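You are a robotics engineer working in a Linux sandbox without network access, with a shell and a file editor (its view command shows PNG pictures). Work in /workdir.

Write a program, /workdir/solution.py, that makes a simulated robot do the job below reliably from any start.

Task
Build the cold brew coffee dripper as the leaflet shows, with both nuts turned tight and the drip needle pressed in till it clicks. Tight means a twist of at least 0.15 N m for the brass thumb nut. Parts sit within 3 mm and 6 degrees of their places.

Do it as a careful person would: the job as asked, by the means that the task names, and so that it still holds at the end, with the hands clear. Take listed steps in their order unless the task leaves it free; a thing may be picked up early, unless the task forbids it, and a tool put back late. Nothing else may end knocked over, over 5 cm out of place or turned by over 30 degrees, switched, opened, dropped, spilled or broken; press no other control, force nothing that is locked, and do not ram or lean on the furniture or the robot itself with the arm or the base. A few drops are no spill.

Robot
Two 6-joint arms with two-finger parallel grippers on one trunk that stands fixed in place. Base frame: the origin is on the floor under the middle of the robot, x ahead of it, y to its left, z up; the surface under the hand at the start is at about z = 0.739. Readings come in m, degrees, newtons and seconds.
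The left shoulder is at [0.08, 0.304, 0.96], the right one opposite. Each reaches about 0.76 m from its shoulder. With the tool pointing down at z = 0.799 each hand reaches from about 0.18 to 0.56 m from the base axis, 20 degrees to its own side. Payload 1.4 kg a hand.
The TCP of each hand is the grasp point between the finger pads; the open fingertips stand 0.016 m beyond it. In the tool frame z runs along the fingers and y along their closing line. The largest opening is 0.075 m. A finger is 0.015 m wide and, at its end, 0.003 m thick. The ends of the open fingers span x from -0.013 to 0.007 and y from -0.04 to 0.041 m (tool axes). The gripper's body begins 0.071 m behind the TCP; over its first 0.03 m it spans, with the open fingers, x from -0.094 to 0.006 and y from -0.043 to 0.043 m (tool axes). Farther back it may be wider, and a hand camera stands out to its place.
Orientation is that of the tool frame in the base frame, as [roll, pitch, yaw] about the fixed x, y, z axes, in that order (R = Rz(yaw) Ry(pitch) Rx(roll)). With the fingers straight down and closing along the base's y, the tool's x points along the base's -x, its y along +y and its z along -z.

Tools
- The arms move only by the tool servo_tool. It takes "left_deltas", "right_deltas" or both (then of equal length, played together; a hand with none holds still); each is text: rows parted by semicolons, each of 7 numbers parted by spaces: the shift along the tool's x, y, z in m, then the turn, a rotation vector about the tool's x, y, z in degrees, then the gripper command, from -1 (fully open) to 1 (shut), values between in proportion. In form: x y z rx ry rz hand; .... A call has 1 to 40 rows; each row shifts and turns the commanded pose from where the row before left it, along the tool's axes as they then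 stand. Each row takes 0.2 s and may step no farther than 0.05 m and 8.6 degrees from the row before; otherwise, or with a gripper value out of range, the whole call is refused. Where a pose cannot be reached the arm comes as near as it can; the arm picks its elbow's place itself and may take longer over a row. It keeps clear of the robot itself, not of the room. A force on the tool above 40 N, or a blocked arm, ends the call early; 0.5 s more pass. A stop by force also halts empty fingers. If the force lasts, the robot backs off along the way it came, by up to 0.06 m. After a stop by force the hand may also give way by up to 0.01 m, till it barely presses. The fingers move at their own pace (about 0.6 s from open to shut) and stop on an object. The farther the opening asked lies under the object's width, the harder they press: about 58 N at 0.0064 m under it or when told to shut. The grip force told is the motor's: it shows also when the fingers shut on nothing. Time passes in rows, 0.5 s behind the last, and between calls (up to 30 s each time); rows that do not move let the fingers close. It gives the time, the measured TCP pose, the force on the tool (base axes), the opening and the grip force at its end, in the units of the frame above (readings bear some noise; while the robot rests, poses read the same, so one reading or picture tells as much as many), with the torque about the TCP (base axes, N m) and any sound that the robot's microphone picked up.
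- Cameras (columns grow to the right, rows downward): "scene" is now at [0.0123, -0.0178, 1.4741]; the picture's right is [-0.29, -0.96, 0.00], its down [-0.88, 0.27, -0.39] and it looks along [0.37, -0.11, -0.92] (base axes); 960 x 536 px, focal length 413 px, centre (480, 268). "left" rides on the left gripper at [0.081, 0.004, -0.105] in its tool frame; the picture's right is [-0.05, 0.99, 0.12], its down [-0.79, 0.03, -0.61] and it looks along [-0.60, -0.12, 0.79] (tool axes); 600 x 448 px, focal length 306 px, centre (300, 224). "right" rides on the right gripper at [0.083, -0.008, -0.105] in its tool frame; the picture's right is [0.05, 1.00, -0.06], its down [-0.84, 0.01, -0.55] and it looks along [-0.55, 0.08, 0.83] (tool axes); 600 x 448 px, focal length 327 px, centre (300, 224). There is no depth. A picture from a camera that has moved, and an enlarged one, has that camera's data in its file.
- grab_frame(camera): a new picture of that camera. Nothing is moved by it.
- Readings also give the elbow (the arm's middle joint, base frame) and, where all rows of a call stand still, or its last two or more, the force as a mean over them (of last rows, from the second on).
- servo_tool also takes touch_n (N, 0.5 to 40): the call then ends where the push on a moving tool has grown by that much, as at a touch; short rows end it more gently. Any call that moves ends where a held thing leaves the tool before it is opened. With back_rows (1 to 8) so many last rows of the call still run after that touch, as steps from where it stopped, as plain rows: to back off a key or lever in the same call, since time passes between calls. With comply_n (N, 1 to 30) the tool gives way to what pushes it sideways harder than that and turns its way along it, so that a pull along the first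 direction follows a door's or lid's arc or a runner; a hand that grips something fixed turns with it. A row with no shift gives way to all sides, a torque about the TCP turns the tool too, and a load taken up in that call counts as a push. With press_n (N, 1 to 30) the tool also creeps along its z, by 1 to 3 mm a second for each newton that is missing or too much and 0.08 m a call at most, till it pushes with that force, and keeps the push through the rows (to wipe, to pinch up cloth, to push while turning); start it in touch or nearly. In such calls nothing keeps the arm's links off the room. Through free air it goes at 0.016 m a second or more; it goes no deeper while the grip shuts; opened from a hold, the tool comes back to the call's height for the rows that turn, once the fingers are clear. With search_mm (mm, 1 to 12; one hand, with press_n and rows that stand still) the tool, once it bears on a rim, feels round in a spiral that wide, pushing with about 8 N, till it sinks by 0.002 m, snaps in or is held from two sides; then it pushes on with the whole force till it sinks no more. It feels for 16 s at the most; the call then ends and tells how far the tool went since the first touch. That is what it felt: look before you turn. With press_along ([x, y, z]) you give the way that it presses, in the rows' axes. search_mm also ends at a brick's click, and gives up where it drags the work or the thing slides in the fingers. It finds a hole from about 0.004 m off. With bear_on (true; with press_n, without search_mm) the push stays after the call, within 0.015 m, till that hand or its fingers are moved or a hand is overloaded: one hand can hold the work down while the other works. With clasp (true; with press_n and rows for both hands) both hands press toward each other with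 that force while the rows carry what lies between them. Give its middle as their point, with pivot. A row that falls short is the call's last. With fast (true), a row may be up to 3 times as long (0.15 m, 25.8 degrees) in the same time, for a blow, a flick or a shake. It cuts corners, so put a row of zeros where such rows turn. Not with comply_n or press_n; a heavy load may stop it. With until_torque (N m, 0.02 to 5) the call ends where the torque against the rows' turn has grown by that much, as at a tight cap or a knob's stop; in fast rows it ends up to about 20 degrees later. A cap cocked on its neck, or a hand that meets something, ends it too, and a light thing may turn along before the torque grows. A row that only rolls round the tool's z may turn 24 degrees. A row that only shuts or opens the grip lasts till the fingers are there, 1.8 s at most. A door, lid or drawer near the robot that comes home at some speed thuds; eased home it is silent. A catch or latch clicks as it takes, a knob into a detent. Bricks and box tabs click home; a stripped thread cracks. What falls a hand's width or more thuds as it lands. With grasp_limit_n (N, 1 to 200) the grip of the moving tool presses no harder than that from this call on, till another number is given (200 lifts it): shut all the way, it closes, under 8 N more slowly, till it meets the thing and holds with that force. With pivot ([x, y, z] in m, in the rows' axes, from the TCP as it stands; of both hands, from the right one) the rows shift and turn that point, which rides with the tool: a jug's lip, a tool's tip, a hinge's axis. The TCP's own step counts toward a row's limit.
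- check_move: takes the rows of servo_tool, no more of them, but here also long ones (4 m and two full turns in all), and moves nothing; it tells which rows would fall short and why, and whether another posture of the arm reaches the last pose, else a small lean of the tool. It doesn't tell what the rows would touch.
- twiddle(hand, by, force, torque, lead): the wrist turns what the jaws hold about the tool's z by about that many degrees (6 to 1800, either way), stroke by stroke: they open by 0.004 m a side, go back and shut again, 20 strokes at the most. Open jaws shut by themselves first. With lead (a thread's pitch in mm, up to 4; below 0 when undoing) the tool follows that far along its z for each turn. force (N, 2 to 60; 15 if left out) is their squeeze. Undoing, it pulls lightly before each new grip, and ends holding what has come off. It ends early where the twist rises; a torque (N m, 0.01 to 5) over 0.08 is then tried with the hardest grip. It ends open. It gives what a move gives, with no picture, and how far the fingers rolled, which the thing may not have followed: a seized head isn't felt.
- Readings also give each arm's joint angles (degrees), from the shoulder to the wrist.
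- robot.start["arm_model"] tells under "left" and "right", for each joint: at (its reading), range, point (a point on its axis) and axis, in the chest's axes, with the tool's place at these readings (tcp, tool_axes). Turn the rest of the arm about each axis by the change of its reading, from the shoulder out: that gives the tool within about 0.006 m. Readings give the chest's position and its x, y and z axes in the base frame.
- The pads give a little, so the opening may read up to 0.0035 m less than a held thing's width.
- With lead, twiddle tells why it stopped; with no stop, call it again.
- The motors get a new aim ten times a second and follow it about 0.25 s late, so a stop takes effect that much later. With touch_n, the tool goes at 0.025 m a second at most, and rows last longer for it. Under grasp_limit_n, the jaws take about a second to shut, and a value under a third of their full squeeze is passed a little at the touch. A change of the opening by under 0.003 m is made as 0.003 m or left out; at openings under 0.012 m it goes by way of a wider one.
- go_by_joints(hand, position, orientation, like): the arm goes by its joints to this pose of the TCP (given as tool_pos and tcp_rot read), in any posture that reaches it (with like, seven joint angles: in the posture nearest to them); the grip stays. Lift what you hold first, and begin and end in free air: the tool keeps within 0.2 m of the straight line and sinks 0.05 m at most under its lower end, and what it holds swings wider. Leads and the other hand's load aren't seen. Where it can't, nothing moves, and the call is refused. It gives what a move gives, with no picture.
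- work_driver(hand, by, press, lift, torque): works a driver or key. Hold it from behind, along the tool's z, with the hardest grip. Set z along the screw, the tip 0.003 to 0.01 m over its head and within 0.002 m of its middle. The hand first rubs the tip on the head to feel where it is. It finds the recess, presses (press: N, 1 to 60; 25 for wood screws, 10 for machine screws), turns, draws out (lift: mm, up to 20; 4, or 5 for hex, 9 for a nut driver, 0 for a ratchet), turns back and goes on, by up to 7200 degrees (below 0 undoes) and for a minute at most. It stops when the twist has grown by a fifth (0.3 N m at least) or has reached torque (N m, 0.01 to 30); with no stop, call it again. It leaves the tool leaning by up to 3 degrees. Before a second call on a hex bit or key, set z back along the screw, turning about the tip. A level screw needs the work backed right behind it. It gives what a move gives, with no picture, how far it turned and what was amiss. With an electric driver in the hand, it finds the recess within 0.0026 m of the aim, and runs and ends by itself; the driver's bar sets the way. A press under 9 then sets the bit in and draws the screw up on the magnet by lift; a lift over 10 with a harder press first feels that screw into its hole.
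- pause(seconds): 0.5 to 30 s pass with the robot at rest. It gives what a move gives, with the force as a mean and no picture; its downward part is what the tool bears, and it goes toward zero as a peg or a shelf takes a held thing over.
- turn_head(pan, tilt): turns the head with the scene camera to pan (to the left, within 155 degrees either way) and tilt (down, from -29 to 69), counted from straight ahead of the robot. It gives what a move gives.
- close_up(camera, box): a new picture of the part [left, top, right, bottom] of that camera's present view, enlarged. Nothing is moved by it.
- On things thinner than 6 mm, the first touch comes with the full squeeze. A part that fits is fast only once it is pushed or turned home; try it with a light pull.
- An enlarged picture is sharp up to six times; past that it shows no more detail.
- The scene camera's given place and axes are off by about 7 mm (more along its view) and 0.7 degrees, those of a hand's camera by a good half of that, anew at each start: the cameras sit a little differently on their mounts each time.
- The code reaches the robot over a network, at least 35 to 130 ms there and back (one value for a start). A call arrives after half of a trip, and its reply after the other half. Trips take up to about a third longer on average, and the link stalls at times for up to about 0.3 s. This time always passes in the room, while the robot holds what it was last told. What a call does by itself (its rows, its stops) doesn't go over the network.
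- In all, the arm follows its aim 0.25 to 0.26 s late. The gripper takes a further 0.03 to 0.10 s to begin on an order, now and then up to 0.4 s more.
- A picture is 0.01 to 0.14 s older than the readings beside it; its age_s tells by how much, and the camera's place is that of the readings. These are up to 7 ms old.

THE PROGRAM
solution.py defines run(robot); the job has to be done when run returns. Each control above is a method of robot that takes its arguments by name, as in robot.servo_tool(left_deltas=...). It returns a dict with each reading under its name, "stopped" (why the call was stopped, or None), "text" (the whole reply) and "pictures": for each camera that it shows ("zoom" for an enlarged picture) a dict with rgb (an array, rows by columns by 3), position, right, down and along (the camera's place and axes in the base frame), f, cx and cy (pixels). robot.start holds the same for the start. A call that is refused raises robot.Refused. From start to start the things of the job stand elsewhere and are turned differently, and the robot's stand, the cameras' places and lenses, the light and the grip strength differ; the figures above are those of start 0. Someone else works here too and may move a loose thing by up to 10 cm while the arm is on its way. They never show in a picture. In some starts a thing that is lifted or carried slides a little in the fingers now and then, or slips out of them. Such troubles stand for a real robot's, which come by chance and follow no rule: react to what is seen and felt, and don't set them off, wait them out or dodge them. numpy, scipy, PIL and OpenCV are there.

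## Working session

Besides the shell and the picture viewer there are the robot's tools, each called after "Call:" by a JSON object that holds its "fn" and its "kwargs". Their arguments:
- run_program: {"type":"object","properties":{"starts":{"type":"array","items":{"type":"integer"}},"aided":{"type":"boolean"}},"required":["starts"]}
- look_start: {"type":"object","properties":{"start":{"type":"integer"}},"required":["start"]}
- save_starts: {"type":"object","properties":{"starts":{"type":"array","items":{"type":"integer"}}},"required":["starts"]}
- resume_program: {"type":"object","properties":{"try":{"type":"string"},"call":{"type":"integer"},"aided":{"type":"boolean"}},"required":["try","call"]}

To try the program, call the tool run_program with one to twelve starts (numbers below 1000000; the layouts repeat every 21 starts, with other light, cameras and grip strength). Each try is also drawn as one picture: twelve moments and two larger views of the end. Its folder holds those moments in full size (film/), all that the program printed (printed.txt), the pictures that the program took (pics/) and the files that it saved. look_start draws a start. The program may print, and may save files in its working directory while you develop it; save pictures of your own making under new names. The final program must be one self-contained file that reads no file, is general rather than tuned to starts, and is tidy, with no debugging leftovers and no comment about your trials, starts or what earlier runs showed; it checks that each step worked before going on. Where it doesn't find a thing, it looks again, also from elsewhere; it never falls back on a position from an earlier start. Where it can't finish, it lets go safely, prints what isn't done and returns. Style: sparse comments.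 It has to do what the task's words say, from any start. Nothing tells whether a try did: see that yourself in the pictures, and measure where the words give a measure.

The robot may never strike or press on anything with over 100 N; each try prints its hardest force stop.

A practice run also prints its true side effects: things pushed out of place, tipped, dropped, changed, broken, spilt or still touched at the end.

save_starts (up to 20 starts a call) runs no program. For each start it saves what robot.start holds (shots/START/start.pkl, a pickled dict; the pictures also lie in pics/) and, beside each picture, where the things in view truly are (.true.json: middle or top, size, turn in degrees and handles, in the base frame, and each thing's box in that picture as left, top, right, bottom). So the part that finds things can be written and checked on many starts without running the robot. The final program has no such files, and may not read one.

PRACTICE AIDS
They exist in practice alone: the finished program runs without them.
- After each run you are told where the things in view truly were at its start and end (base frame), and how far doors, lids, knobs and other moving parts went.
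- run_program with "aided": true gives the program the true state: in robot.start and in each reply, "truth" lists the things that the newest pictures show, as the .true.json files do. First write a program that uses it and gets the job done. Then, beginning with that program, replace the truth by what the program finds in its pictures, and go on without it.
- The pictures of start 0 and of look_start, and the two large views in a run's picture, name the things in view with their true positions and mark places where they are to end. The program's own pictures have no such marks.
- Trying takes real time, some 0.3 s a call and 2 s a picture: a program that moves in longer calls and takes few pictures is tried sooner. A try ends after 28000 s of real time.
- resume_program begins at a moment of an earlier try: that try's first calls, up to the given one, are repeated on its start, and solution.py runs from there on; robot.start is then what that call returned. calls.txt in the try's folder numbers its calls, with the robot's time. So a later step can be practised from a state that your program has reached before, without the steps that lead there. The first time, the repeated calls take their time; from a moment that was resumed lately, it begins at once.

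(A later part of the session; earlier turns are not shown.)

```bash
cd /workdir && cat src/c_shapes.py
```

```text
from b_kin import *


# ---------------------------------------------------------------- shapes

SLACK = 0.05 * MM


class Wall:
    """A convex outline, scaled along an upward profile of (size, height) corners in mm."""

    def __init__(self, outline, profile, centre=(0, 0), sharp=False):
        self.round = outline is None
        if self.round:
            a = np.arange(48) * np.pi / 24
            outline = np.c_[np.cos(a), np.sin(a)]
        self.outline = np.asarray(outline, float)
        self.profile = np.array(profile, float) * MM
        self.centre = np.array(centre, float) * MM
        self.sharp = sharp
        self.sides = np.roll(self.outline, -1, 0) - self.outline
        self.normals = unit(self.sides[:, ::-1] * (1, -1))
        self.offsets = np.sum(self.normals * self.outline, 1)

    def sizes_at(self, z):
        for (a, z0), (b, z1) in zip(self.profile, self.profile[1:]):
            if z0 < z < z1:
                return a, b
        return None

    def loop(self, size, z, step):
        ends = np.cumsum(np.linalg.norm(self.sides, axis=1))
        count = 4 * max(6, int(ends[-1] * size / step / 4))
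        at = (np.arange(count) + 0.5) * ends[-1] / count
        k = np.searchsorted(ends, at)
        along = unit(self.sides[k])
        xy = (self.outline[k] + self.sides[k] - along * (ends[k] - at)[:, None]) * size + self.centre
        return np.c_[xy, np.full(count, z), along, np.zeros(count)]

    def uprights(self, eye, step):
        """Upright edges: a sharp outline's corners, or else the two contours seen from the eye."""
        found = []
        to_eye = eye[:2] - self.centre
        for (a, z0), (b, z1) in zip(self.profile, self.profile[1:]):
            if z1 - z0 < 2.5 * MM:
                continue
            if self.sharp:
                spots = self.outline
            elif self.round:
                cos = (a + (b - a) * (eye[2] - z0) / (z1 - z0)) / (norm(to_eye) + 1e-9)
                if abs(cos) > 0.97:
                    continue
                angles = np.arctan2(to_eye[1], to_eye[0]) + np.arccos(cos) * np.array([-1, 1])
                spots = np.c_[np.cos(angles), np.sin(angles)]
            else:
                facing = self.normals @ to_eye > self.offsets * a
                spots = self.outline[facing != np.roll(facing, 1)]
            count = max(2, int((z1 - z0) / step))
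            t = (np.arange(count)[:, None] + 0.5) / count
            for spot in spots:
                low, high = np.r_[spot * a + self.centre, z0], np.r_[spot * b + self.centre, z1]
                found.append(np.c_[low + t * (high - low), np.tile(unit(high - low), (count, 1))])
        return found

    def outside(self, xy, size):
        """Signed distance of points from the outline."""
        if self.round:
            return np.linalg.norm(xy - self.centre, axis=-1) - size
        return np.max((xy - self.centre) @ self.normals.T - self.offsets * size, -1)

    def clip(self, start, way, size):
        """The stretch of each line that runs inside the outline."""
        start = start - self.centre
        if not self.round:
            return clip_planes(start, way, self.normals, self.offsets * size - SLACK)
        a, b = np.sum(way * way, 1) + 1e-15, np.sum(start * way, 1)
        root = b * b - a * (np.sum(start * start, 1) - (size - SLACK) ** 2)
        half = np.where(root > 0, np.sqrt(np.abs(root)), -1.0)
        return (-b - half) / a, (-b + half) / a


def clip_planes(start, way, normals, offsets):
    rate = way @ normals.T
    rate[np.abs(rate) < 1e-12] = 1e-12
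    t = (offsets - start @ normals.T) / rate
    return np.where(rate < 0, t, -np.inf).max(1), np.where(rate > 0, t, np.inf).min(1)


class Piece:
    """One outer wall less the walls of its holes."""

    def __init__(self, outer, *holes, clear=False, rings=(), step=2 * MM):
        self.outer, self.clear, self.step = outer, clear, step
        self.walls = (outer,) + holes
        loops = [w.loop(size, z, step) for w in self.walls for size, z in w.profile]
        loops += [outer.loop(outer.profile[-1, 0], z * MM, 2 * step) for z in rings]
        self.loops = np.vstack(loops)
        self.corners = np.vstack([np.c_[outer.outline * size + outer.centre, np.full(len(outer.outline), z)]
                                  for size, z in outer.profile])
        levels = np.unique(np.concatenate([w.profile[:, 1] for w in self.walls]))
        self.slabs = []
        for z0, z1 in zip(levels, levels[1:]):
            z = (z0 + z1) / 2
            self.slabs.append((z0, z1, outer.sizes_at(z), [(h, h.sizes_at(z)) for h in holes if h.sizes_at(z)]))

    def edges(self, eye):
        return np.vstack([self.loops] + [e for w in self.walls for e in w.uprights(eye, self.step)])

    def hides(self, P, eye):
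        hidden = np.zeros(len(P), bool)
        way = eye - P
        way[np.abs(way[:, 2]) < 1e-9, 2] = 1e-9
        for z0, z1, sizes, holes in () if self.clear else self.slabs:
            ta, tb = (z0 + SLACK - P[:, 2]) / way[:, 2], (z1 - SLACK - P[:, 2]) / way[:, 2]
            t0, t1 = self.outer.clip(P[:, :2], way[:, :2], min(sizes))
            t0 = np.maximum(np.maximum(t0, np.minimum(ta, tb)), 0)
            t1 = np.minimum(np.minimum(t1, np.maximum(ta, tb)), 1)
            k = np.flatnonzero((t1 > t0) & ~hidden)
            for hole, widths in holes:
                if len(k):
                    ends = [hole.outside(P[k, :2] + t[k, None] * way[k, :2], max(widths)) for t in (t0, t1)]
                    k = k[np.maximum(*ends) > SLACK]
            hidden[k] = True
        return hidden

    def distance(self, P):
        nearest = np.full(len(P), np.inf)
        for z0, z1, sizes, holes in self.slabs:
            aside = self.outer.outside(P[:, :2], max(sizes))
            for hole, widths in holes:
                aside = np.maximum(aside, -hole.outside(P[:, :2], min(widths)))
            above = np.maximum(z0 - P[:, 2], P[:, 2] - z1)
            nearest = np.minimum(nearest, np.where((aside > 0) & (above > 0), np.hypot(aside, above), np.maximum(aside, above)))
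        return nearest


class Solid:
    """The convex hull of corners in mm, with those of its edges that show well."""

    def __init__(self, corners, lines=()):
        self.corners = np.array(corners, float) * MM
        planes = np.unique(ConvexHull(self.corners).equations.round(7), axis=0)
        self.normals, self.offsets = planes[:, :3], -planes[:, 3]
        rows = [np.zeros((0, 6))]
        for a, b, count in lines:
            a, b, t = np.multiply(a, MM), np.multiply(b, MM), (np.arange(count)[:, None] + 0.5) / count
            rows.append(np.c_[a + t * (b - a), np.tile(unit(b - a), (count, 1))])
        self.lines = np.vstack(rows)

    def edges(self, eye):
        return self.lines

    def hides(self, P, eye):
        t0, t1 = clip_planes(P, eye - P, self.normals, self.offsets - SLACK)
        return np.minimum(t1, 1) > np.maximum(t0, 0)

    def distance(self, P):
        return np.max(P @ self.normals.T - self.offsets, 1)


class Balls:
    def __init__(self, balls):
        self.centres, self.radii = balls[:, :3], balls[:, 3]
        self.corners = np.vstack([self.centres + np.outer(self.radii, 1.8 * d) for d in np.r_[np.eye(3), -np.eye(3)]])

    def hides(self, P, eye):
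        way, to = P - eye, self.centres - eye
        length = np.linalg.norm(way, axis=1, keepdims=True)
        along = way @ to.T / length
        return np.any((np.sum(to * to, 1) - along ** 2 < self.radii ** 2) & (along > 0) & (along < length), 1)

    def distance(self, P):
        return np.min(np.linalg.norm(P[:, None] - self.centres, axis=2) - self.radii, 1)


class Shape:
    """A union of pieces, with its origin in the middle of its foot."""

    def __init__(self, *pieces):
        self.pieces = pieces
        self.corners = np.vstack([p.corners for p in pieces])
        self.low, self.high = self.corners.min(0), self.corners.max(0)
        self.height = self.high[2]
        self.radius = np.linalg.norm(self.corners[:, :2], axis=1).max()
        self.middle = (self.low + self.high) / 2
        self.reach = np.linalg.norm(self.corners - self.middle, axis=1).max()

    def edges(self, eye):
        """Rows of point and direction along every edge."""
        return np.vstack([p.edges(eye) for p in self.pieces])

    def hides(self, P, eye):
        way, to = unit(P - eye), self.middle - eye
        near = np.flatnonzero(to @ to - (way @ to) ** 2 < self.reach ** 2)
        hidden = np.zeros(len(P), bool)
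        for piece in self.pieces if len(near) else ():
            hidden[near] |= piece.hides(P[near], eye)
        return hidden

    def distance(self, P):
        return np.min([p.distance(P) for p in self.pieces], 0)

    @cached_property
    def skin(self):
        """Points spread over the surface."""
        counts = np.minimum(np.ceil((self.high - self.low) / (1.5 * MM)).astype(int) + 1, 70)
        axes = [np.linspace(a, b, n) for a, b, n in zip(self.low, self.high, counts)]
        P = np.stack(np.meshgrid(*axes), -1).reshape(-1, 3)
        P = P[np.random.default_rng(0).permutation(len(P))[:30000]]
        inner = np.all([self.distance(P + d * 1.6 * MM) < 1e-6 for d in np.r_[np.eye(3), -np.eye(3)]], 0)
        P = np.vstack([self.corners, P[(self.distance(P) < 1e-6) & ~inner]])
        return P[np.unique(np.round(P / (10 * MM)), axis=0, return_index=True)[1]]


def turned(*profile):
    return Wall(None, profile)


def square(*profile, x=0):
    return Wall([(1, -1), (1, 1), (-1, 1), (-1, -1)], profile, (x, 0), sharp=True)


def block(length, width, height, y=0):
    outline = np.array([(1, -1), (1, 1), (-1, 1), (-1, -1)]) * (length / 2, width / 2)
    return Piece(Wall(outline, [(1, 0), (1, height)], (0, y), sharp=True), step=4 * MM)


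def plate(discs, height, facets):
    a = np.arange(facets) * 2 * np.pi / facets
    points = np.vstack([np.c_[x + r * np.cos(a), y + r * np.sin(a)] for x, y, r in discs])
    return Wall(points[ConvexHull(points).vertices], [(1, 0), (1, height)])


SPAN = 72
SHAPES = {
    'base': Shape(Piece(plate([(x, y, 14) for x in (-86, 86) for y in (-48, 48)], 26, 16),
                        turned((30.5, 17), (30.5, 25), (31.5, 26)),
                        *[square((6.3, 12), (6.3, 25), (7.3, 26), x=x) for x in (-SPAN, SPAN)], step=3 * MM)),
    'shelf': Shape(Piece(plate([(0, 0, 36), (SPAN, 0, 17), (-SPAN, 0, 17)], 10, 24),
                         turned((22.5, 0), (22.5, 9), (23.5, 10)),
                         *[square((6.4, 0), (6.4, 9), (7.4, 10), x=x) for x in (-SPAN, SPAN)], step=3 * MM)),
    'cup': Shape(Piece(turned((29, 0), (30, 1), (30, 31.8)), turned((26.6, 4), (26.6, 31), (27.6, 31.8)))),
    'beaker': Shape(Piece(turned((24.2, 0), (26, 2), (26, 84.7)), turned((23, 4), (23, 84.7)),
                          clear=True, rings=(35, 47, 59, 71))),
    'funnel': Shape(Piece(turned((20.4, 0), (22.4, 2), (22.4, 8), (28, 8), (28, 22.7)),
                          turned((2.7, 0), (2.7, 3), (19.2, 3), (19.2, 11), (25, 15), (25.3, 22.7)))),
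    'long': Shape(Piece(square((5, 0), (6, 1), (6, 13), (11, 13), (11, 133), (6, 133), (6, 154), (5, 155)), step=3 * MM)),
    'amber': Shape(Piece(turned((20.2, 0), (22, 2), (22, 28), (27, 28), (27, 62.7)),
                         turned((18.8, 4), (18.8, 31), (24, 34), (24, 62.7)), clear=True)),
    'filter': Shape(Piece(turned((17, 0), (18, 1), (18, 4), (2, 4), (2, 37), (6, 39), (6, 49), (5, 50)))),
    'dish': Shape(Piece(turned((22, 0), (23.4, 1.5), (23.4, 6), (28, 6), (28, 17.7)),
                        turned((20.3, 2.6), (20.3, 9), (25.6, 12), (25.6, 17.7)))),
    'short': Shape(Piece(square((11, 0), (11, 70), (6, 70), (6, 77.5), (5, 78.7))),
                   Piece(turned((3, 78.7), (3, 89), (2, 90)))),
    'nut': Shape(Piece(turned((12.2, 0), (12.2, 11), (9, 15.3)), step=1.5 * MM)),
    'flask': Shape(Piece(turned((20.2, 0), (22, 2), (22, 22), (30, 22), (30, 76.6)),
                         turned((19, 3), (19, 25), (27, 28), (27, 76.6)), clear=True, rings=(35.7, 46, 56.5, 67)),
                   Piece(turned((7.8, 3), (7.8, 16)), turned((3, 3), (3, 12), (6, 16)))),
    'needle': Shape(Piece(turned((1, 0), (2.5, 2.5), (2.5, 80), (6.3, 80), (6.3, 98), (4.4, 100)))),
    'lid': Shape(Piece(turned((24.8, 0), (26.4, 1.6), (26.4, 6), (30, 6), (30, 15), (29, 16)),
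                       turned((9.2, 0), (7.7, 1.4), (7.7, 16)))),
    'rack': Shape(block(220, 60, 18)),
    'rest': Shape(block(190, 11, 15.3, -42), block(190, 11, 15.3, 42), block(11, 73, 6)),
    'leaflet': Shape(Solid([(x, y, z) for x, z in ((0, 0), (152, 264), (170, 0)) for y in (-215, 215)],
                           [((0, -215, 0), (0, 215, 0), 60)] + [((0, y, 0), (152, y, 264), 40) for y in (-215, 215)])),
}
```

```bash
cd /workdir && cat src/d_fit.py src/e_world.py
```

```text
from c_body import *


# ---------------------------------------------------------------- fitting shapes to pictures

OPPONENT = np.array([[0.3, 0.5, 0.2], [0.9, -0.9, 0.0], [0.35, 0.35, -0.7]], np.float32)


def sample(image, uv):
    uv = uv.astype(np.float32)
    return cv2.remap(image, uv[..., 0], uv[..., 1], cv2.INTER_LINEAR, borderMode=cv2.BORDER_REPLICATE)


def edge_strength(slope, light):
    contrast = (slope / (0.8 + 0.012 * light)) ** 2
    return contrast / (1 + contrast)


class Picture:
    def __init__(self, data, camera=None):
        self.camera = camera
        self.rgb = np.asarray(data['rgb'], np.uint8)
        self.f = float(data['f'])
        self.centre = np.array([data['cx'], data['cy']]) - 0.5
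        self.size = np.array(self.rgb.shape[1::-1])
        U, _, V = np.linalg.svd(np.c_[data['right'], data['down'], data['along']])
        self.told = frame(data['position'], U @ V)

    def project(self, P):
        return self.centre + self.f * P[..., :2] / np.maximum(P[..., 2:], 1e-4)

    def ray(self, uv):
        xy = (np.asarray(uv, float) - self.centre) / self.f
        return np.concatenate([xy, np.ones(xy.shape[:-1] + (1,))], -1)

    def shows(self, P, border=3):
        uv = self.project(P)
        return (P[..., 2] > 0.01) & np.all((uv > border) & (uv < self.size - 1 - border), -1)

    @cached_property
    def tones(self):
        return cv2.GaussianBlur(cv2.transform(self.rgb.astype(np.float32), OPPONENT), (0, 0), 0.6)

    @cached_property
    def hues(self):
        """Logarithms of brightness, redness and blueness at half size."""
        small = cv2.pyrDown(self.rgb).astype(np.float32)
        return cv2.transform(np.log(small + 8), np.array([[1 / 3, 1 / 3, 1 / 3], [1, -1, 0], [0, -1, 1]]))

    @cached_property
    def pyramid(self):
        """Edge strength in eight directions, max-pooled to five resolutions."""
        gx = cv2.Sobel(self.tones, -1, 1, 0, scale=0.125)
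        gy = cv2.Sobel(self.tones, -1, 0, 1, scale=0.125)
        add = np.ones((1, 3))
        a = cv2.GaussianBlur(cv2.transform(gx * gx - gy * gy, add), (0, 0), 1.0)
        b = cv2.GaussianBlur(cv2.transform(2 * gx * gy, add), (0, 0), 1.0)
        power, angle = cv2.cartToPolar(a, b)
        crest = power / (cv2.dilate(power, np.ones((3, 3))) + 1e-6)
        strength = edge_strength(0.7 * np.sqrt(power), cv2.blur(self.tones[..., 0], (7, 7))) * crest
        layers, levels = [], []
        for k in range(8):
            off = np.abs(np.abs(angle - np.float32(k * np.pi / 4)) - np.float32(np.pi))
            layers.append((255 * strength * np.clip((off - 2.1) / 0.5, 0, 1)).astype(np.uint8))
        for _ in range(5):
            levels.append(np.array([cv2.GaussianBlur(m, (3, 3), 0.7) for m in layers]))
            layers = [cv2.dilate(m, np.ones((3, 3)))[::2, ::2] for m in layers]
        return levels

    def strength(self, uv, normal, level):
        """Edge strength, from 0 to 1, across the normals at these pixels."""
        maps = self.pyramid[level]
        way = np.round(np.arctan2(normal[..., 1], normal[..., 0]) * 8 / np.pi).astype(int) % 8
        cell = (uv / 2 ** level + 0.5).astype(np.int32)
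        u, v = np.clip(cell[..., 0], 0, maps.shape[2] - 1), np.clip(cell[..., 1], 0, maps.shape[1] - 1)
        return maps[way, v, u] * np.float32(1 / 255)

    def crossings(self, uv, normal, reach):
        """Offsets and strengths of the edges that cross each normal."""
        steps = np.arange(-reach - 2, reach + 3)
        line = uv[:, None] + steps[:, None] * normal[:, None]
        along = normal[:, None, ::-1] * (1, -1)
        tones = sum(sample(self.tones, line + k * along) for k in (-3, -1.5, 0, 1.5, 3)) / 5
        slope = np.linalg.norm(tones[:, 2:] - tones[:, :-2], axis=2) / 2
        left, mid, right = slope[:, :-2], slope[:, 1:-1], slope[:, 2:]
        peak = (mid > left) & (mid >= right)
        fine = np.where(peak, 0.5 * (right - left) / (np.abs(2 * mid - left - right) + 1e-6), 0)
        return steps[2:-2] + fine, edge_strength(mid, tones[:, 2:-2, 0]) * peak


def stitch(whole, tiles):
    """One picture out of enlarged parts of the whole view, with that view's exposure."""
    f = tiles[0]['f']
    corners = [-f / t['f'] * np.array([t['cx'], t['cy']]) for t in tiles]
    origin = np.min(corners, 0)
    ends = [c - origin + f / t['f'] * np.array(t['rgb'].shape[1::-1]) for t, c in zip(tiles, corners)]
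    rgb = np.zeros((*np.max(ends, 0).astype(int)[::-1], 3), np.uint8)
    for t, corner in zip(tiles, corners):
        part, shrink = np.asarray(t['rgb'], np.uint8), whole['f'] / t['f']
        u, v = np.maximum(corner * whole['f'] / f + (whole['cx'], whole['cy']), 0).round().astype(int)
        same = whole['rgb'][v:v + round(part.shape[0] * shrink), u:u + round(part.shape[1] * shrink)]
        part = cv2.transform(part, np.diag(same.mean((0, 1)) / part.mean((0, 1))))
        cv2.warpAffine(part, np.c_[f / t['f'] * np.eye(2), corner - origin], rgb.shape[1::-1],
                       rgb, cv2.INTER_CUBIC, cv2.BORDER_TRANSPARENT)
    return dict(tiles[0], rgb=rgb, cx=-origin[0], cy=-origin[1])


def unhidden(P, blockers):
    """Which points the camera sees past the blockers, each a shape and the transform from the camera into it."""
    seen = np.ones(len(P), bool)
    for shape, back in blockers:
        if seen.any():
            seen[seen] = ~shape.hides(apply(back, P[seen]), back[:3, 3])
    return seen


class Trace:
    """The visible edge points of one shape in one picture."""

    def __init__(self, picture, view, index, shape, A, blockers):
        self.picture, self.view, self.index = picture, view, index
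        edges = shape.edges(np.linalg.inv(A)[:3, 3])
        edges = edges[picture.shows(apply(A, edges[:, :3]))]
        self.edges = edges[unhidden(apply(A, edges[:, :3]), blockers)]
        self.points = np.c_[self.edges[:, :3], np.ones(len(self.edges))]
        self.support = np.zeros(len(self.edges))

    def place(self, A, slopes):
        P = self.points @ A[:3].T
        self.depth = np.maximum(P[:, 2], 0.01)
        self.uv = self.picture.project(P)
        along = unit(self.picture.project(P + 1e-4 * self.edges[:, 3:] @ A[:3, :3].T) - self.uv)
        self.normal = along[:, ::-1] * (1, -1)
        dP = np.einsum('kij,nj->nik', slopes[:, :3], self.points)
        z = self.depth[:, None, None]
        self.motion = self.picture.f * (dP[:, :2] - P[:, :2, None] * dP[:, 2:] / z) / z
        self.across = np.einsum('ni,nik->nk', self.normal, self.motion)


class Fit:
    """Finds the parameters, each of unit variance about zero, that lay shapes' edges on those of pictures.

    views holds each picture with its blockers; model(x) gives for each the shapes' transforms into its camera.
    """

    def __init__(self, views, shapes, model, count):
        self.views, self.shapes, self.model, self.x = views, shapes, model, np.zeros(count)
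        self.information = np.eye(count)
        self.slopes = (np.array([model(0.01 * e) for e in np.eye(count)]) - model(self.x)) * 100
        self.retrace()

    def retrace(self):
        self.traces = []
        for v, ((picture, blockers), places) in enumerate(zip(self.views, self.model(self.x))):
            blockers = list(zip(self.shapes, np.linalg.inv(places))) + blockers
            traces = [Trace(picture, v, k, shape, places[k], blockers) for k, shape in enumerate(self.shapes)]
            self.traces += [t for t in traces if len(t.edges) > 3]
        self.place()

    def place(self):
        places = self.model(self.x)
        for t in self.traces:
            t.place(places[t.view, t.index], self.slopes[:, t.view, t.index])

    def search(self, rng, swarm=700):
        """Coarse-to-fine random search within the prior."""
        if not self.traces:
            return self
        thin = max(1, sum(len(t.uv) for t in self.traces) // 500)
        picks = [slice(None, None, min(thin, 1 + len(t.uv) // 60)) for t in self.traces]
        across = np.vstack([t.across[k] for t, k in zip(self.traces, picks)])
        gain, axes = np.linalg.eigh(across.T @ across / len(across))
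        if gain.sum() < 1.5:
            return self
        top = int(np.clip(np.ceil(np.log2(np.sqrt(gain.sum()) / 3 + 1e-3)), 0, 4))
        X = 1.3 * rng.standard_normal((2 * swarm, len(self.x)))
        X[0] = self.x
        X = self.x + (X - self.x) @ (axes * (gain > 0.05)) @ axes.T
        for level in np.repeat(np.arange(top, -1, -1), 2):
            score = -0.004 * len(across) * np.sum(X ** 2, 1)
            moves = (X - self.x).astype(np.float32)
            for t, k in zip(self.traces, picks):
                uv = np.tensordot(moves, t.motion[k].astype(np.float32), (1, 2)) + t.uv[k].astype(np.float32)
                score += t.picture.strength(uv, t.normal[k], level).sum(1)
            best = X[np.argsort(-score)[:swarm // 14]]
            spread = 0.7 * (gain > 0.05) / np.sqrt(1 + np.maximum(gain, 0) / 4.0 ** level)
            X = np.repeat(best, 13, 0)
            X = np.vstack([best, X + (rng.standard_normal(X.shape) * spread) @ axes.T])
        self.x = best[0]
        self.retrace()
        return self

    def refine(self, widths=(2.5, 1.8, 1.2, 0.9, 0.8)):
        """Gauss-Newton steps toward softly assigned edges, with a shrinking tolerance in pixels."""
        for width in widths:
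            found = [t.picture.crossings(t.uv, t.normal, int(3 * width + 2)) for t in self.traces]
            step = np.zeros(len(self.x))
            for _ in range(4):
                H, g = np.eye(len(self.x)), -self.x
                for t, (offset, strength) in zip(self.traces, found):
                    miss = offset - (t.across @ step)[:, None]
                    near = strength * np.exp(-0.5 * (miss / width) ** 2)
                    total = near.sum(1) + 1e-9
                    aim = (near * offset).sum(1) / total
                    weight = total / (total + 0.25) / (1.0 + (0.4 * MM * t.picture.f / t.depth) ** 2)
                    H = H + t.across.T @ (weight[:, None] * t.across)
                    g = g + t.across.T @ (weight * aim)
                    t.support = (strength * np.exp(-0.5 * (miss / 1.2) ** 2)).max(1)
                step = np.linalg.solve(H, g)
            self.x, self.information = self.x + step, H
            self.place()
        return self

    def support(self, index=None, view=None):
        """How much of the visible outline lies on edges, and how many points that is of."""
        parts = [t.support for t in self.traces if index in (None, t.index) and view in (None, t.view)]
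        if not parts:
            return 0.0, 0
        points = np.concatenate(parts)
        return float(points.mean()), len(points)
from d_fit import *


# ---------------------------------------------------------------- what is believed about the robot and the things

def spread(aside, up, tilt, turn):
    """Standard deviations of a pose, from mm and degrees."""
    return np.array([aside * MM, aside * MM, up * MM, tilt * DEG, tilt * DEG, turn * DEG])


class Belief:
    """One Gaussian over everything that is known only roughly."""

    def __init__(self):
        self.x, self.P = np.zeros(0), np.zeros((0, 0))

    def add(self, sigma, mean=0.0):
        k = len(self.x) + np.arange(len(sigma))
        self.x, self.P = np.r_[self.x, np.full(len(k), mean)], np.pad(self.P, (0, len(k)))
        self.loosen(k, sigma)
        return k

    def loosen(self, k, sigma):
        self.P[k, k] += np.square(sigma)

    def fade(self, k, sigma, keep=0.0):
        self.x[k] *= keep
        self.P[k] *= keep
        self.P[:, k] *= keep
        self.loosen(k, np.sqrt(1 - keep ** 2) * sigma)

    def factor(self, k):
        """L such that x + L z, with z of unit variance, has the right spread in the entries k."""
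        k = k[np.diag(self.P)[k] > 1e-14]
        sigma = np.sqrt(np.diag(self.P)[k])
        gain, axes = np.linalg.eigh(self.P[np.ix_(k, k)] / np.outer(sigma, sigma))
        live = gain > 1e-8
        return self.P[:, k] / sigma @ axes[:, live] / np.sqrt(gain[live])

    def update(self, L, z, covariance):
        self.x = self.x + L @ z
        P = self.P - L @ (np.eye(len(z)) - covariance) @ L.T
        self.P = (P + P.T) / 2


class Limb:
    """An arm's readings and how its true pose differs from them."""

    PLAY = np.array([0.12, 0.15, 0.15, 0.3, 0.3, 0.3]) * DEG

    def __init__(self, belief, name, start):
        self.belief, self.name = belief, name
        self.offsets = belief.add(np.array([1.5, 1.5, 1.5, 3, 3, 3]) * DEG)
        self.sag = belief.add(np.array([0, 2, 2, 4, 4, 0]) * DEG)
        self.play = belief.add(self.PLAY)
        self.entries = np.r_[self.offsets, self.sag, self.play]
        self.q = None
        self.take_readings(start)
        self.mount = inv(self.read) @ Picture(start['pictures'][name]).told

    def take_readings(self, reply):
        roll, pitch, yaw = np.radians(reply[self.name + '_tcp_rot'])
        self.read = frame(reply[self.name + '_tool_pos'], rz(yaw) @ ry(pitch) @ rx(roll))
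        self.gap = float(reply[self.name + '_finger_gap'])
        q = inverse(self.name, self.read)
        if self.q is not None:
            self.belief.fade(self.play, self.PLAY, np.exp(-np.abs(q - self.q).sum() / 2.5))
        self.q, self.levers = q, self.levers_at(q)

    def levers_at(self, q):
        T, points, axes = chain(self.name, q)
        arm = apply(T, (-0.044, 0, -0.11)) - points
        return axes[:, 1] * arm[:, 0] - axes[:, 0] * arm[:, 1]

    def error(self, levers, x):
        return x[self.offsets] + x[self.play] + x[self.sag] * levers

    def angles(self, x=None):
        return self.q + self.error(self.levers, self.belief.x if x is None else x)

    def pose(self, x=None):
        return forward(self.name, self.angles(x))

    def angles_to_read(self, q):
        return q - self.error(self.levers_at(q), self.belief.x)

    def balls(self, q=None, gap=None):
        T, points, axes = chain(self.name, self.angles() if q is None else q)
        gap = self.gap if gap is None else gap
        return np.vstack([moved_balls(T, hand_balls(round(gap / MM))), moved_balls(T, self.camera_balls),
                          link_balls(points, axes)])

    @cached_property
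    def camera_balls(self):
        return camera_balls(self.mount)

    def blockers(self, own_camera):
        T = self.pose()
        shapes = [(FINGERS[side], T @ frame((0, side * self.gap / 2, 0))) for side in FINGERS] + [(CARRIAGE, T)]
        if not own_camera:
            shapes.append((Shape(Balls(self.balls()[len(hand_balls(0)) - 5:] + (0, 0, 0, 0.004))), np.eye(4)))
        return shapes


class Thing:
    """Lies on the table, rests on another thing or is held by an arm; local is None while it is lost."""

    def __init__(self, world, kind):
        self.world, self.kind, self.shape = world, kind, SHAPES[kind]
        self.own = world.belief.add(np.zeros(6))
        self.parent = self.local = None
        self.pivot = np.eye(4)
        self.seated = False

    def put(self, parent, local, sigma, pivot=np.eye(4)):
        """On another thing, local is given at nominal size. The spread applies about the pivot."""
        self.parent, self.local, self.pivot = parent, local, pivot
        self.world.belief.fade(self.own, sigma)

    def lay(self, T, sigma):
        """Has it lie by itself at this pose; the spread applies in level axes."""
        self.put(None, raised(T, -self.world.table), sigma, frame(R=T[:3, :3].T))

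    def loosen(self, sigma):
        self.world.belief.loosen(self.own, sigma)

    def pose(self, x=None):
        x = self.world.belief.x if x is None else x
        local = self.local
        if isinstance(self.parent, Thing):
            local = frame(local[:3, 3] * x[SCALE], local[:3, :3])
        under = self.parent.pose(x) if self.parent else frame((0, 0, x[TABLE]))
        return under @ local @ self.pivot @ twist(x[self.own]) @ inv(self.pivot)

    def place(self, x=None):
        """Like pose, with the size in it."""
        return self.pose(x) @ scaled(self.world.size_of(self.kind, x))

    @property
    def entries(self):
        return np.r_[self.own, self.parent.entries if self.parent else TABLE]

    @property
    def position(self):
        return self.pose()[:3, 3]

    @property
    def middle(self):
        return apply(self.place(), self.shape.middle)

    @property
    def corners(self):
        return apply(self.place(), self.shape.corners)

    @property
    def held(self):
        return isinstance(self.parent, Limb)


SCALE, TABLE = 0, 1
KINDS = ['base', 'cup', 'beaker', 'funnel', 'long', 'long', 'shelf', 'shelf', 'amber', 'filter', 'dish', 'short',
         'short', 'nut', 'nut', 'flask', 'needle', 'lid', 'rack', 'rest', 'leaflet']
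FITTINGS = ('rack', 'rest', 'leaflet')
TRUNK = Shape(Solid([(x, y, z) for x in (-200, 155) for y in (-400, 400) for z in (0, 905)]))
JITTER = spread(0.15, 0.3, 0.01, 0.05)


class World:
    def __init__(self, start, limb=Limb):
        self.belief = Belief()
        self.belief.add([0.05], 1.0)
        self.belief.add([0.008], 0.741)
        self.mounts = {'scene': self.belief.add(spread(4.5, 10, 0.45, 0.45))}
        self.mounts.update({name: self.belief.add(spread(2.5, 5.6, 0.25, 0.25)) for name in SIDE})
        self.arms = {name: limb(self.belief, name, start) for name in SIDE}
        self.things = [Thing(self, kind) for kind in KINDS]
        self.rng = np.random.default_rng(0)
        self.table_edges = None

    def inside_table(self, P):
        return -np.max(P[..., :2] @ self.table_edges[:, :2].T + self.table_edges[:, 2], -1)

    @property
    def scale(self):
        return self.belief.x[SCALE]

    @property
    def table(self):
        return self.belief.x[TABLE]

    def size_of(self, kind, x=None):
        return 1.0 if kind in ('leaflet', 'rest') else (self.belief.x if x is None else x)[SCALE]

    def all(self, *kinds):
        return [t for t in self.things if t.kind in kinds]

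    def one(self, kind):
        return self.all(kind)[0]

    def known(self, but=()):
        return [t for t in self.things if t.local is not None and t not in but]

    def camera(self, picture, x=None):
        x = self.belief.x if x is None else x
        T = picture.told @ twist(x[self.mounts[picture.camera]])
        arm = self.arms.get(picture.camera)
        return arm.pose(x) @ inv(arm.read) @ T if arm else T

    def blockers(self, picture, but=()):
        shapes = [(t.shape, t.place()) for t in self.known(but)]
        for arm in self.arms.values():
            shapes += arm.blockers(arm.name == picture.camera)
        C = self.camera(picture)
        return [(shape, np.linalg.inv(A) @ C) for shape, A in shapes]

    def fit(self, pictures, things):
        """Fits the things to the pictures; the belief stays as it is till the fit is accepted."""
        cameras = [p.camera for p in pictures]
        entries = [[SCALE]] + [t.entries for t in things] + [self.mounts[c] for c in cameras]
        entries += [self.arms[c].entries for c in cameras if c in self.arms]
        L = self.belief.factor(np.unique(np.concatenate(entries)))
        mean, count = self.belief.x.copy(), L.shape[1]

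        def model(z):
            x = mean + L @ z[:count]
            places = np.array([t.place(x) for t in things]) @ scaled(1 + 0.003 * z[count])
            jitters = z[count + 1:].reshape(-1, 6) * JITTER
            return np.array([inv(self.camera(p, x) @ twist(j)) @ places for p, j in zip(pictures, jitters)])

        views = [(p, self.blockers(p, things)) for p in pictures]
        fit = Fit(views, [t.shape for t in things], model, count + 1 + 6 * len(pictures))
        fit.factor = L
        return fit.search(self.rng).refine()

    def outcome(self, fit):
        return self.belief.x + fit.factor @ fit.x[:fit.factor.shape[1]]

    def accept(self, fit):
        count = fit.factor.shape[1]
        self.belief.update(fit.factor, fit.x[:count], np.linalg.inv(fit.information)[:count, :count])

    def fit_fingers(self, picture):
        """Finds how a hand's camera sits from the fingers in its picture."""
        arm, mount = self.arms[picture.camera], self.mounts[picture.camera]
        L, mean = self.belief.factor(mount), self.belief.x.copy()

        def model(z):
            seat = inv(arm.read) @ picture.told @ twist((mean + L @ z[:6])[mount])
            return np.array([[inv(seat @ twist(z[6:] * spread(0.3, 0.3, 0.1, 0.1)))]])

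        fits = [Fit([(picture, [])], [finger_outline(arm.name, arm.gap)], model, 12).search(self.rng).refine((3, 2, 1.5, 1))
                for _ in range(2)]
        fit = max(fits, key=Fit.support)
        fit.factor = L
        if fit.support()[0] > 0.6:
            self.accept(fit)
            arm.mount = inv(arm.read) @ picture.told @ twist(self.belief.x[mount])
            return True
        return False
```

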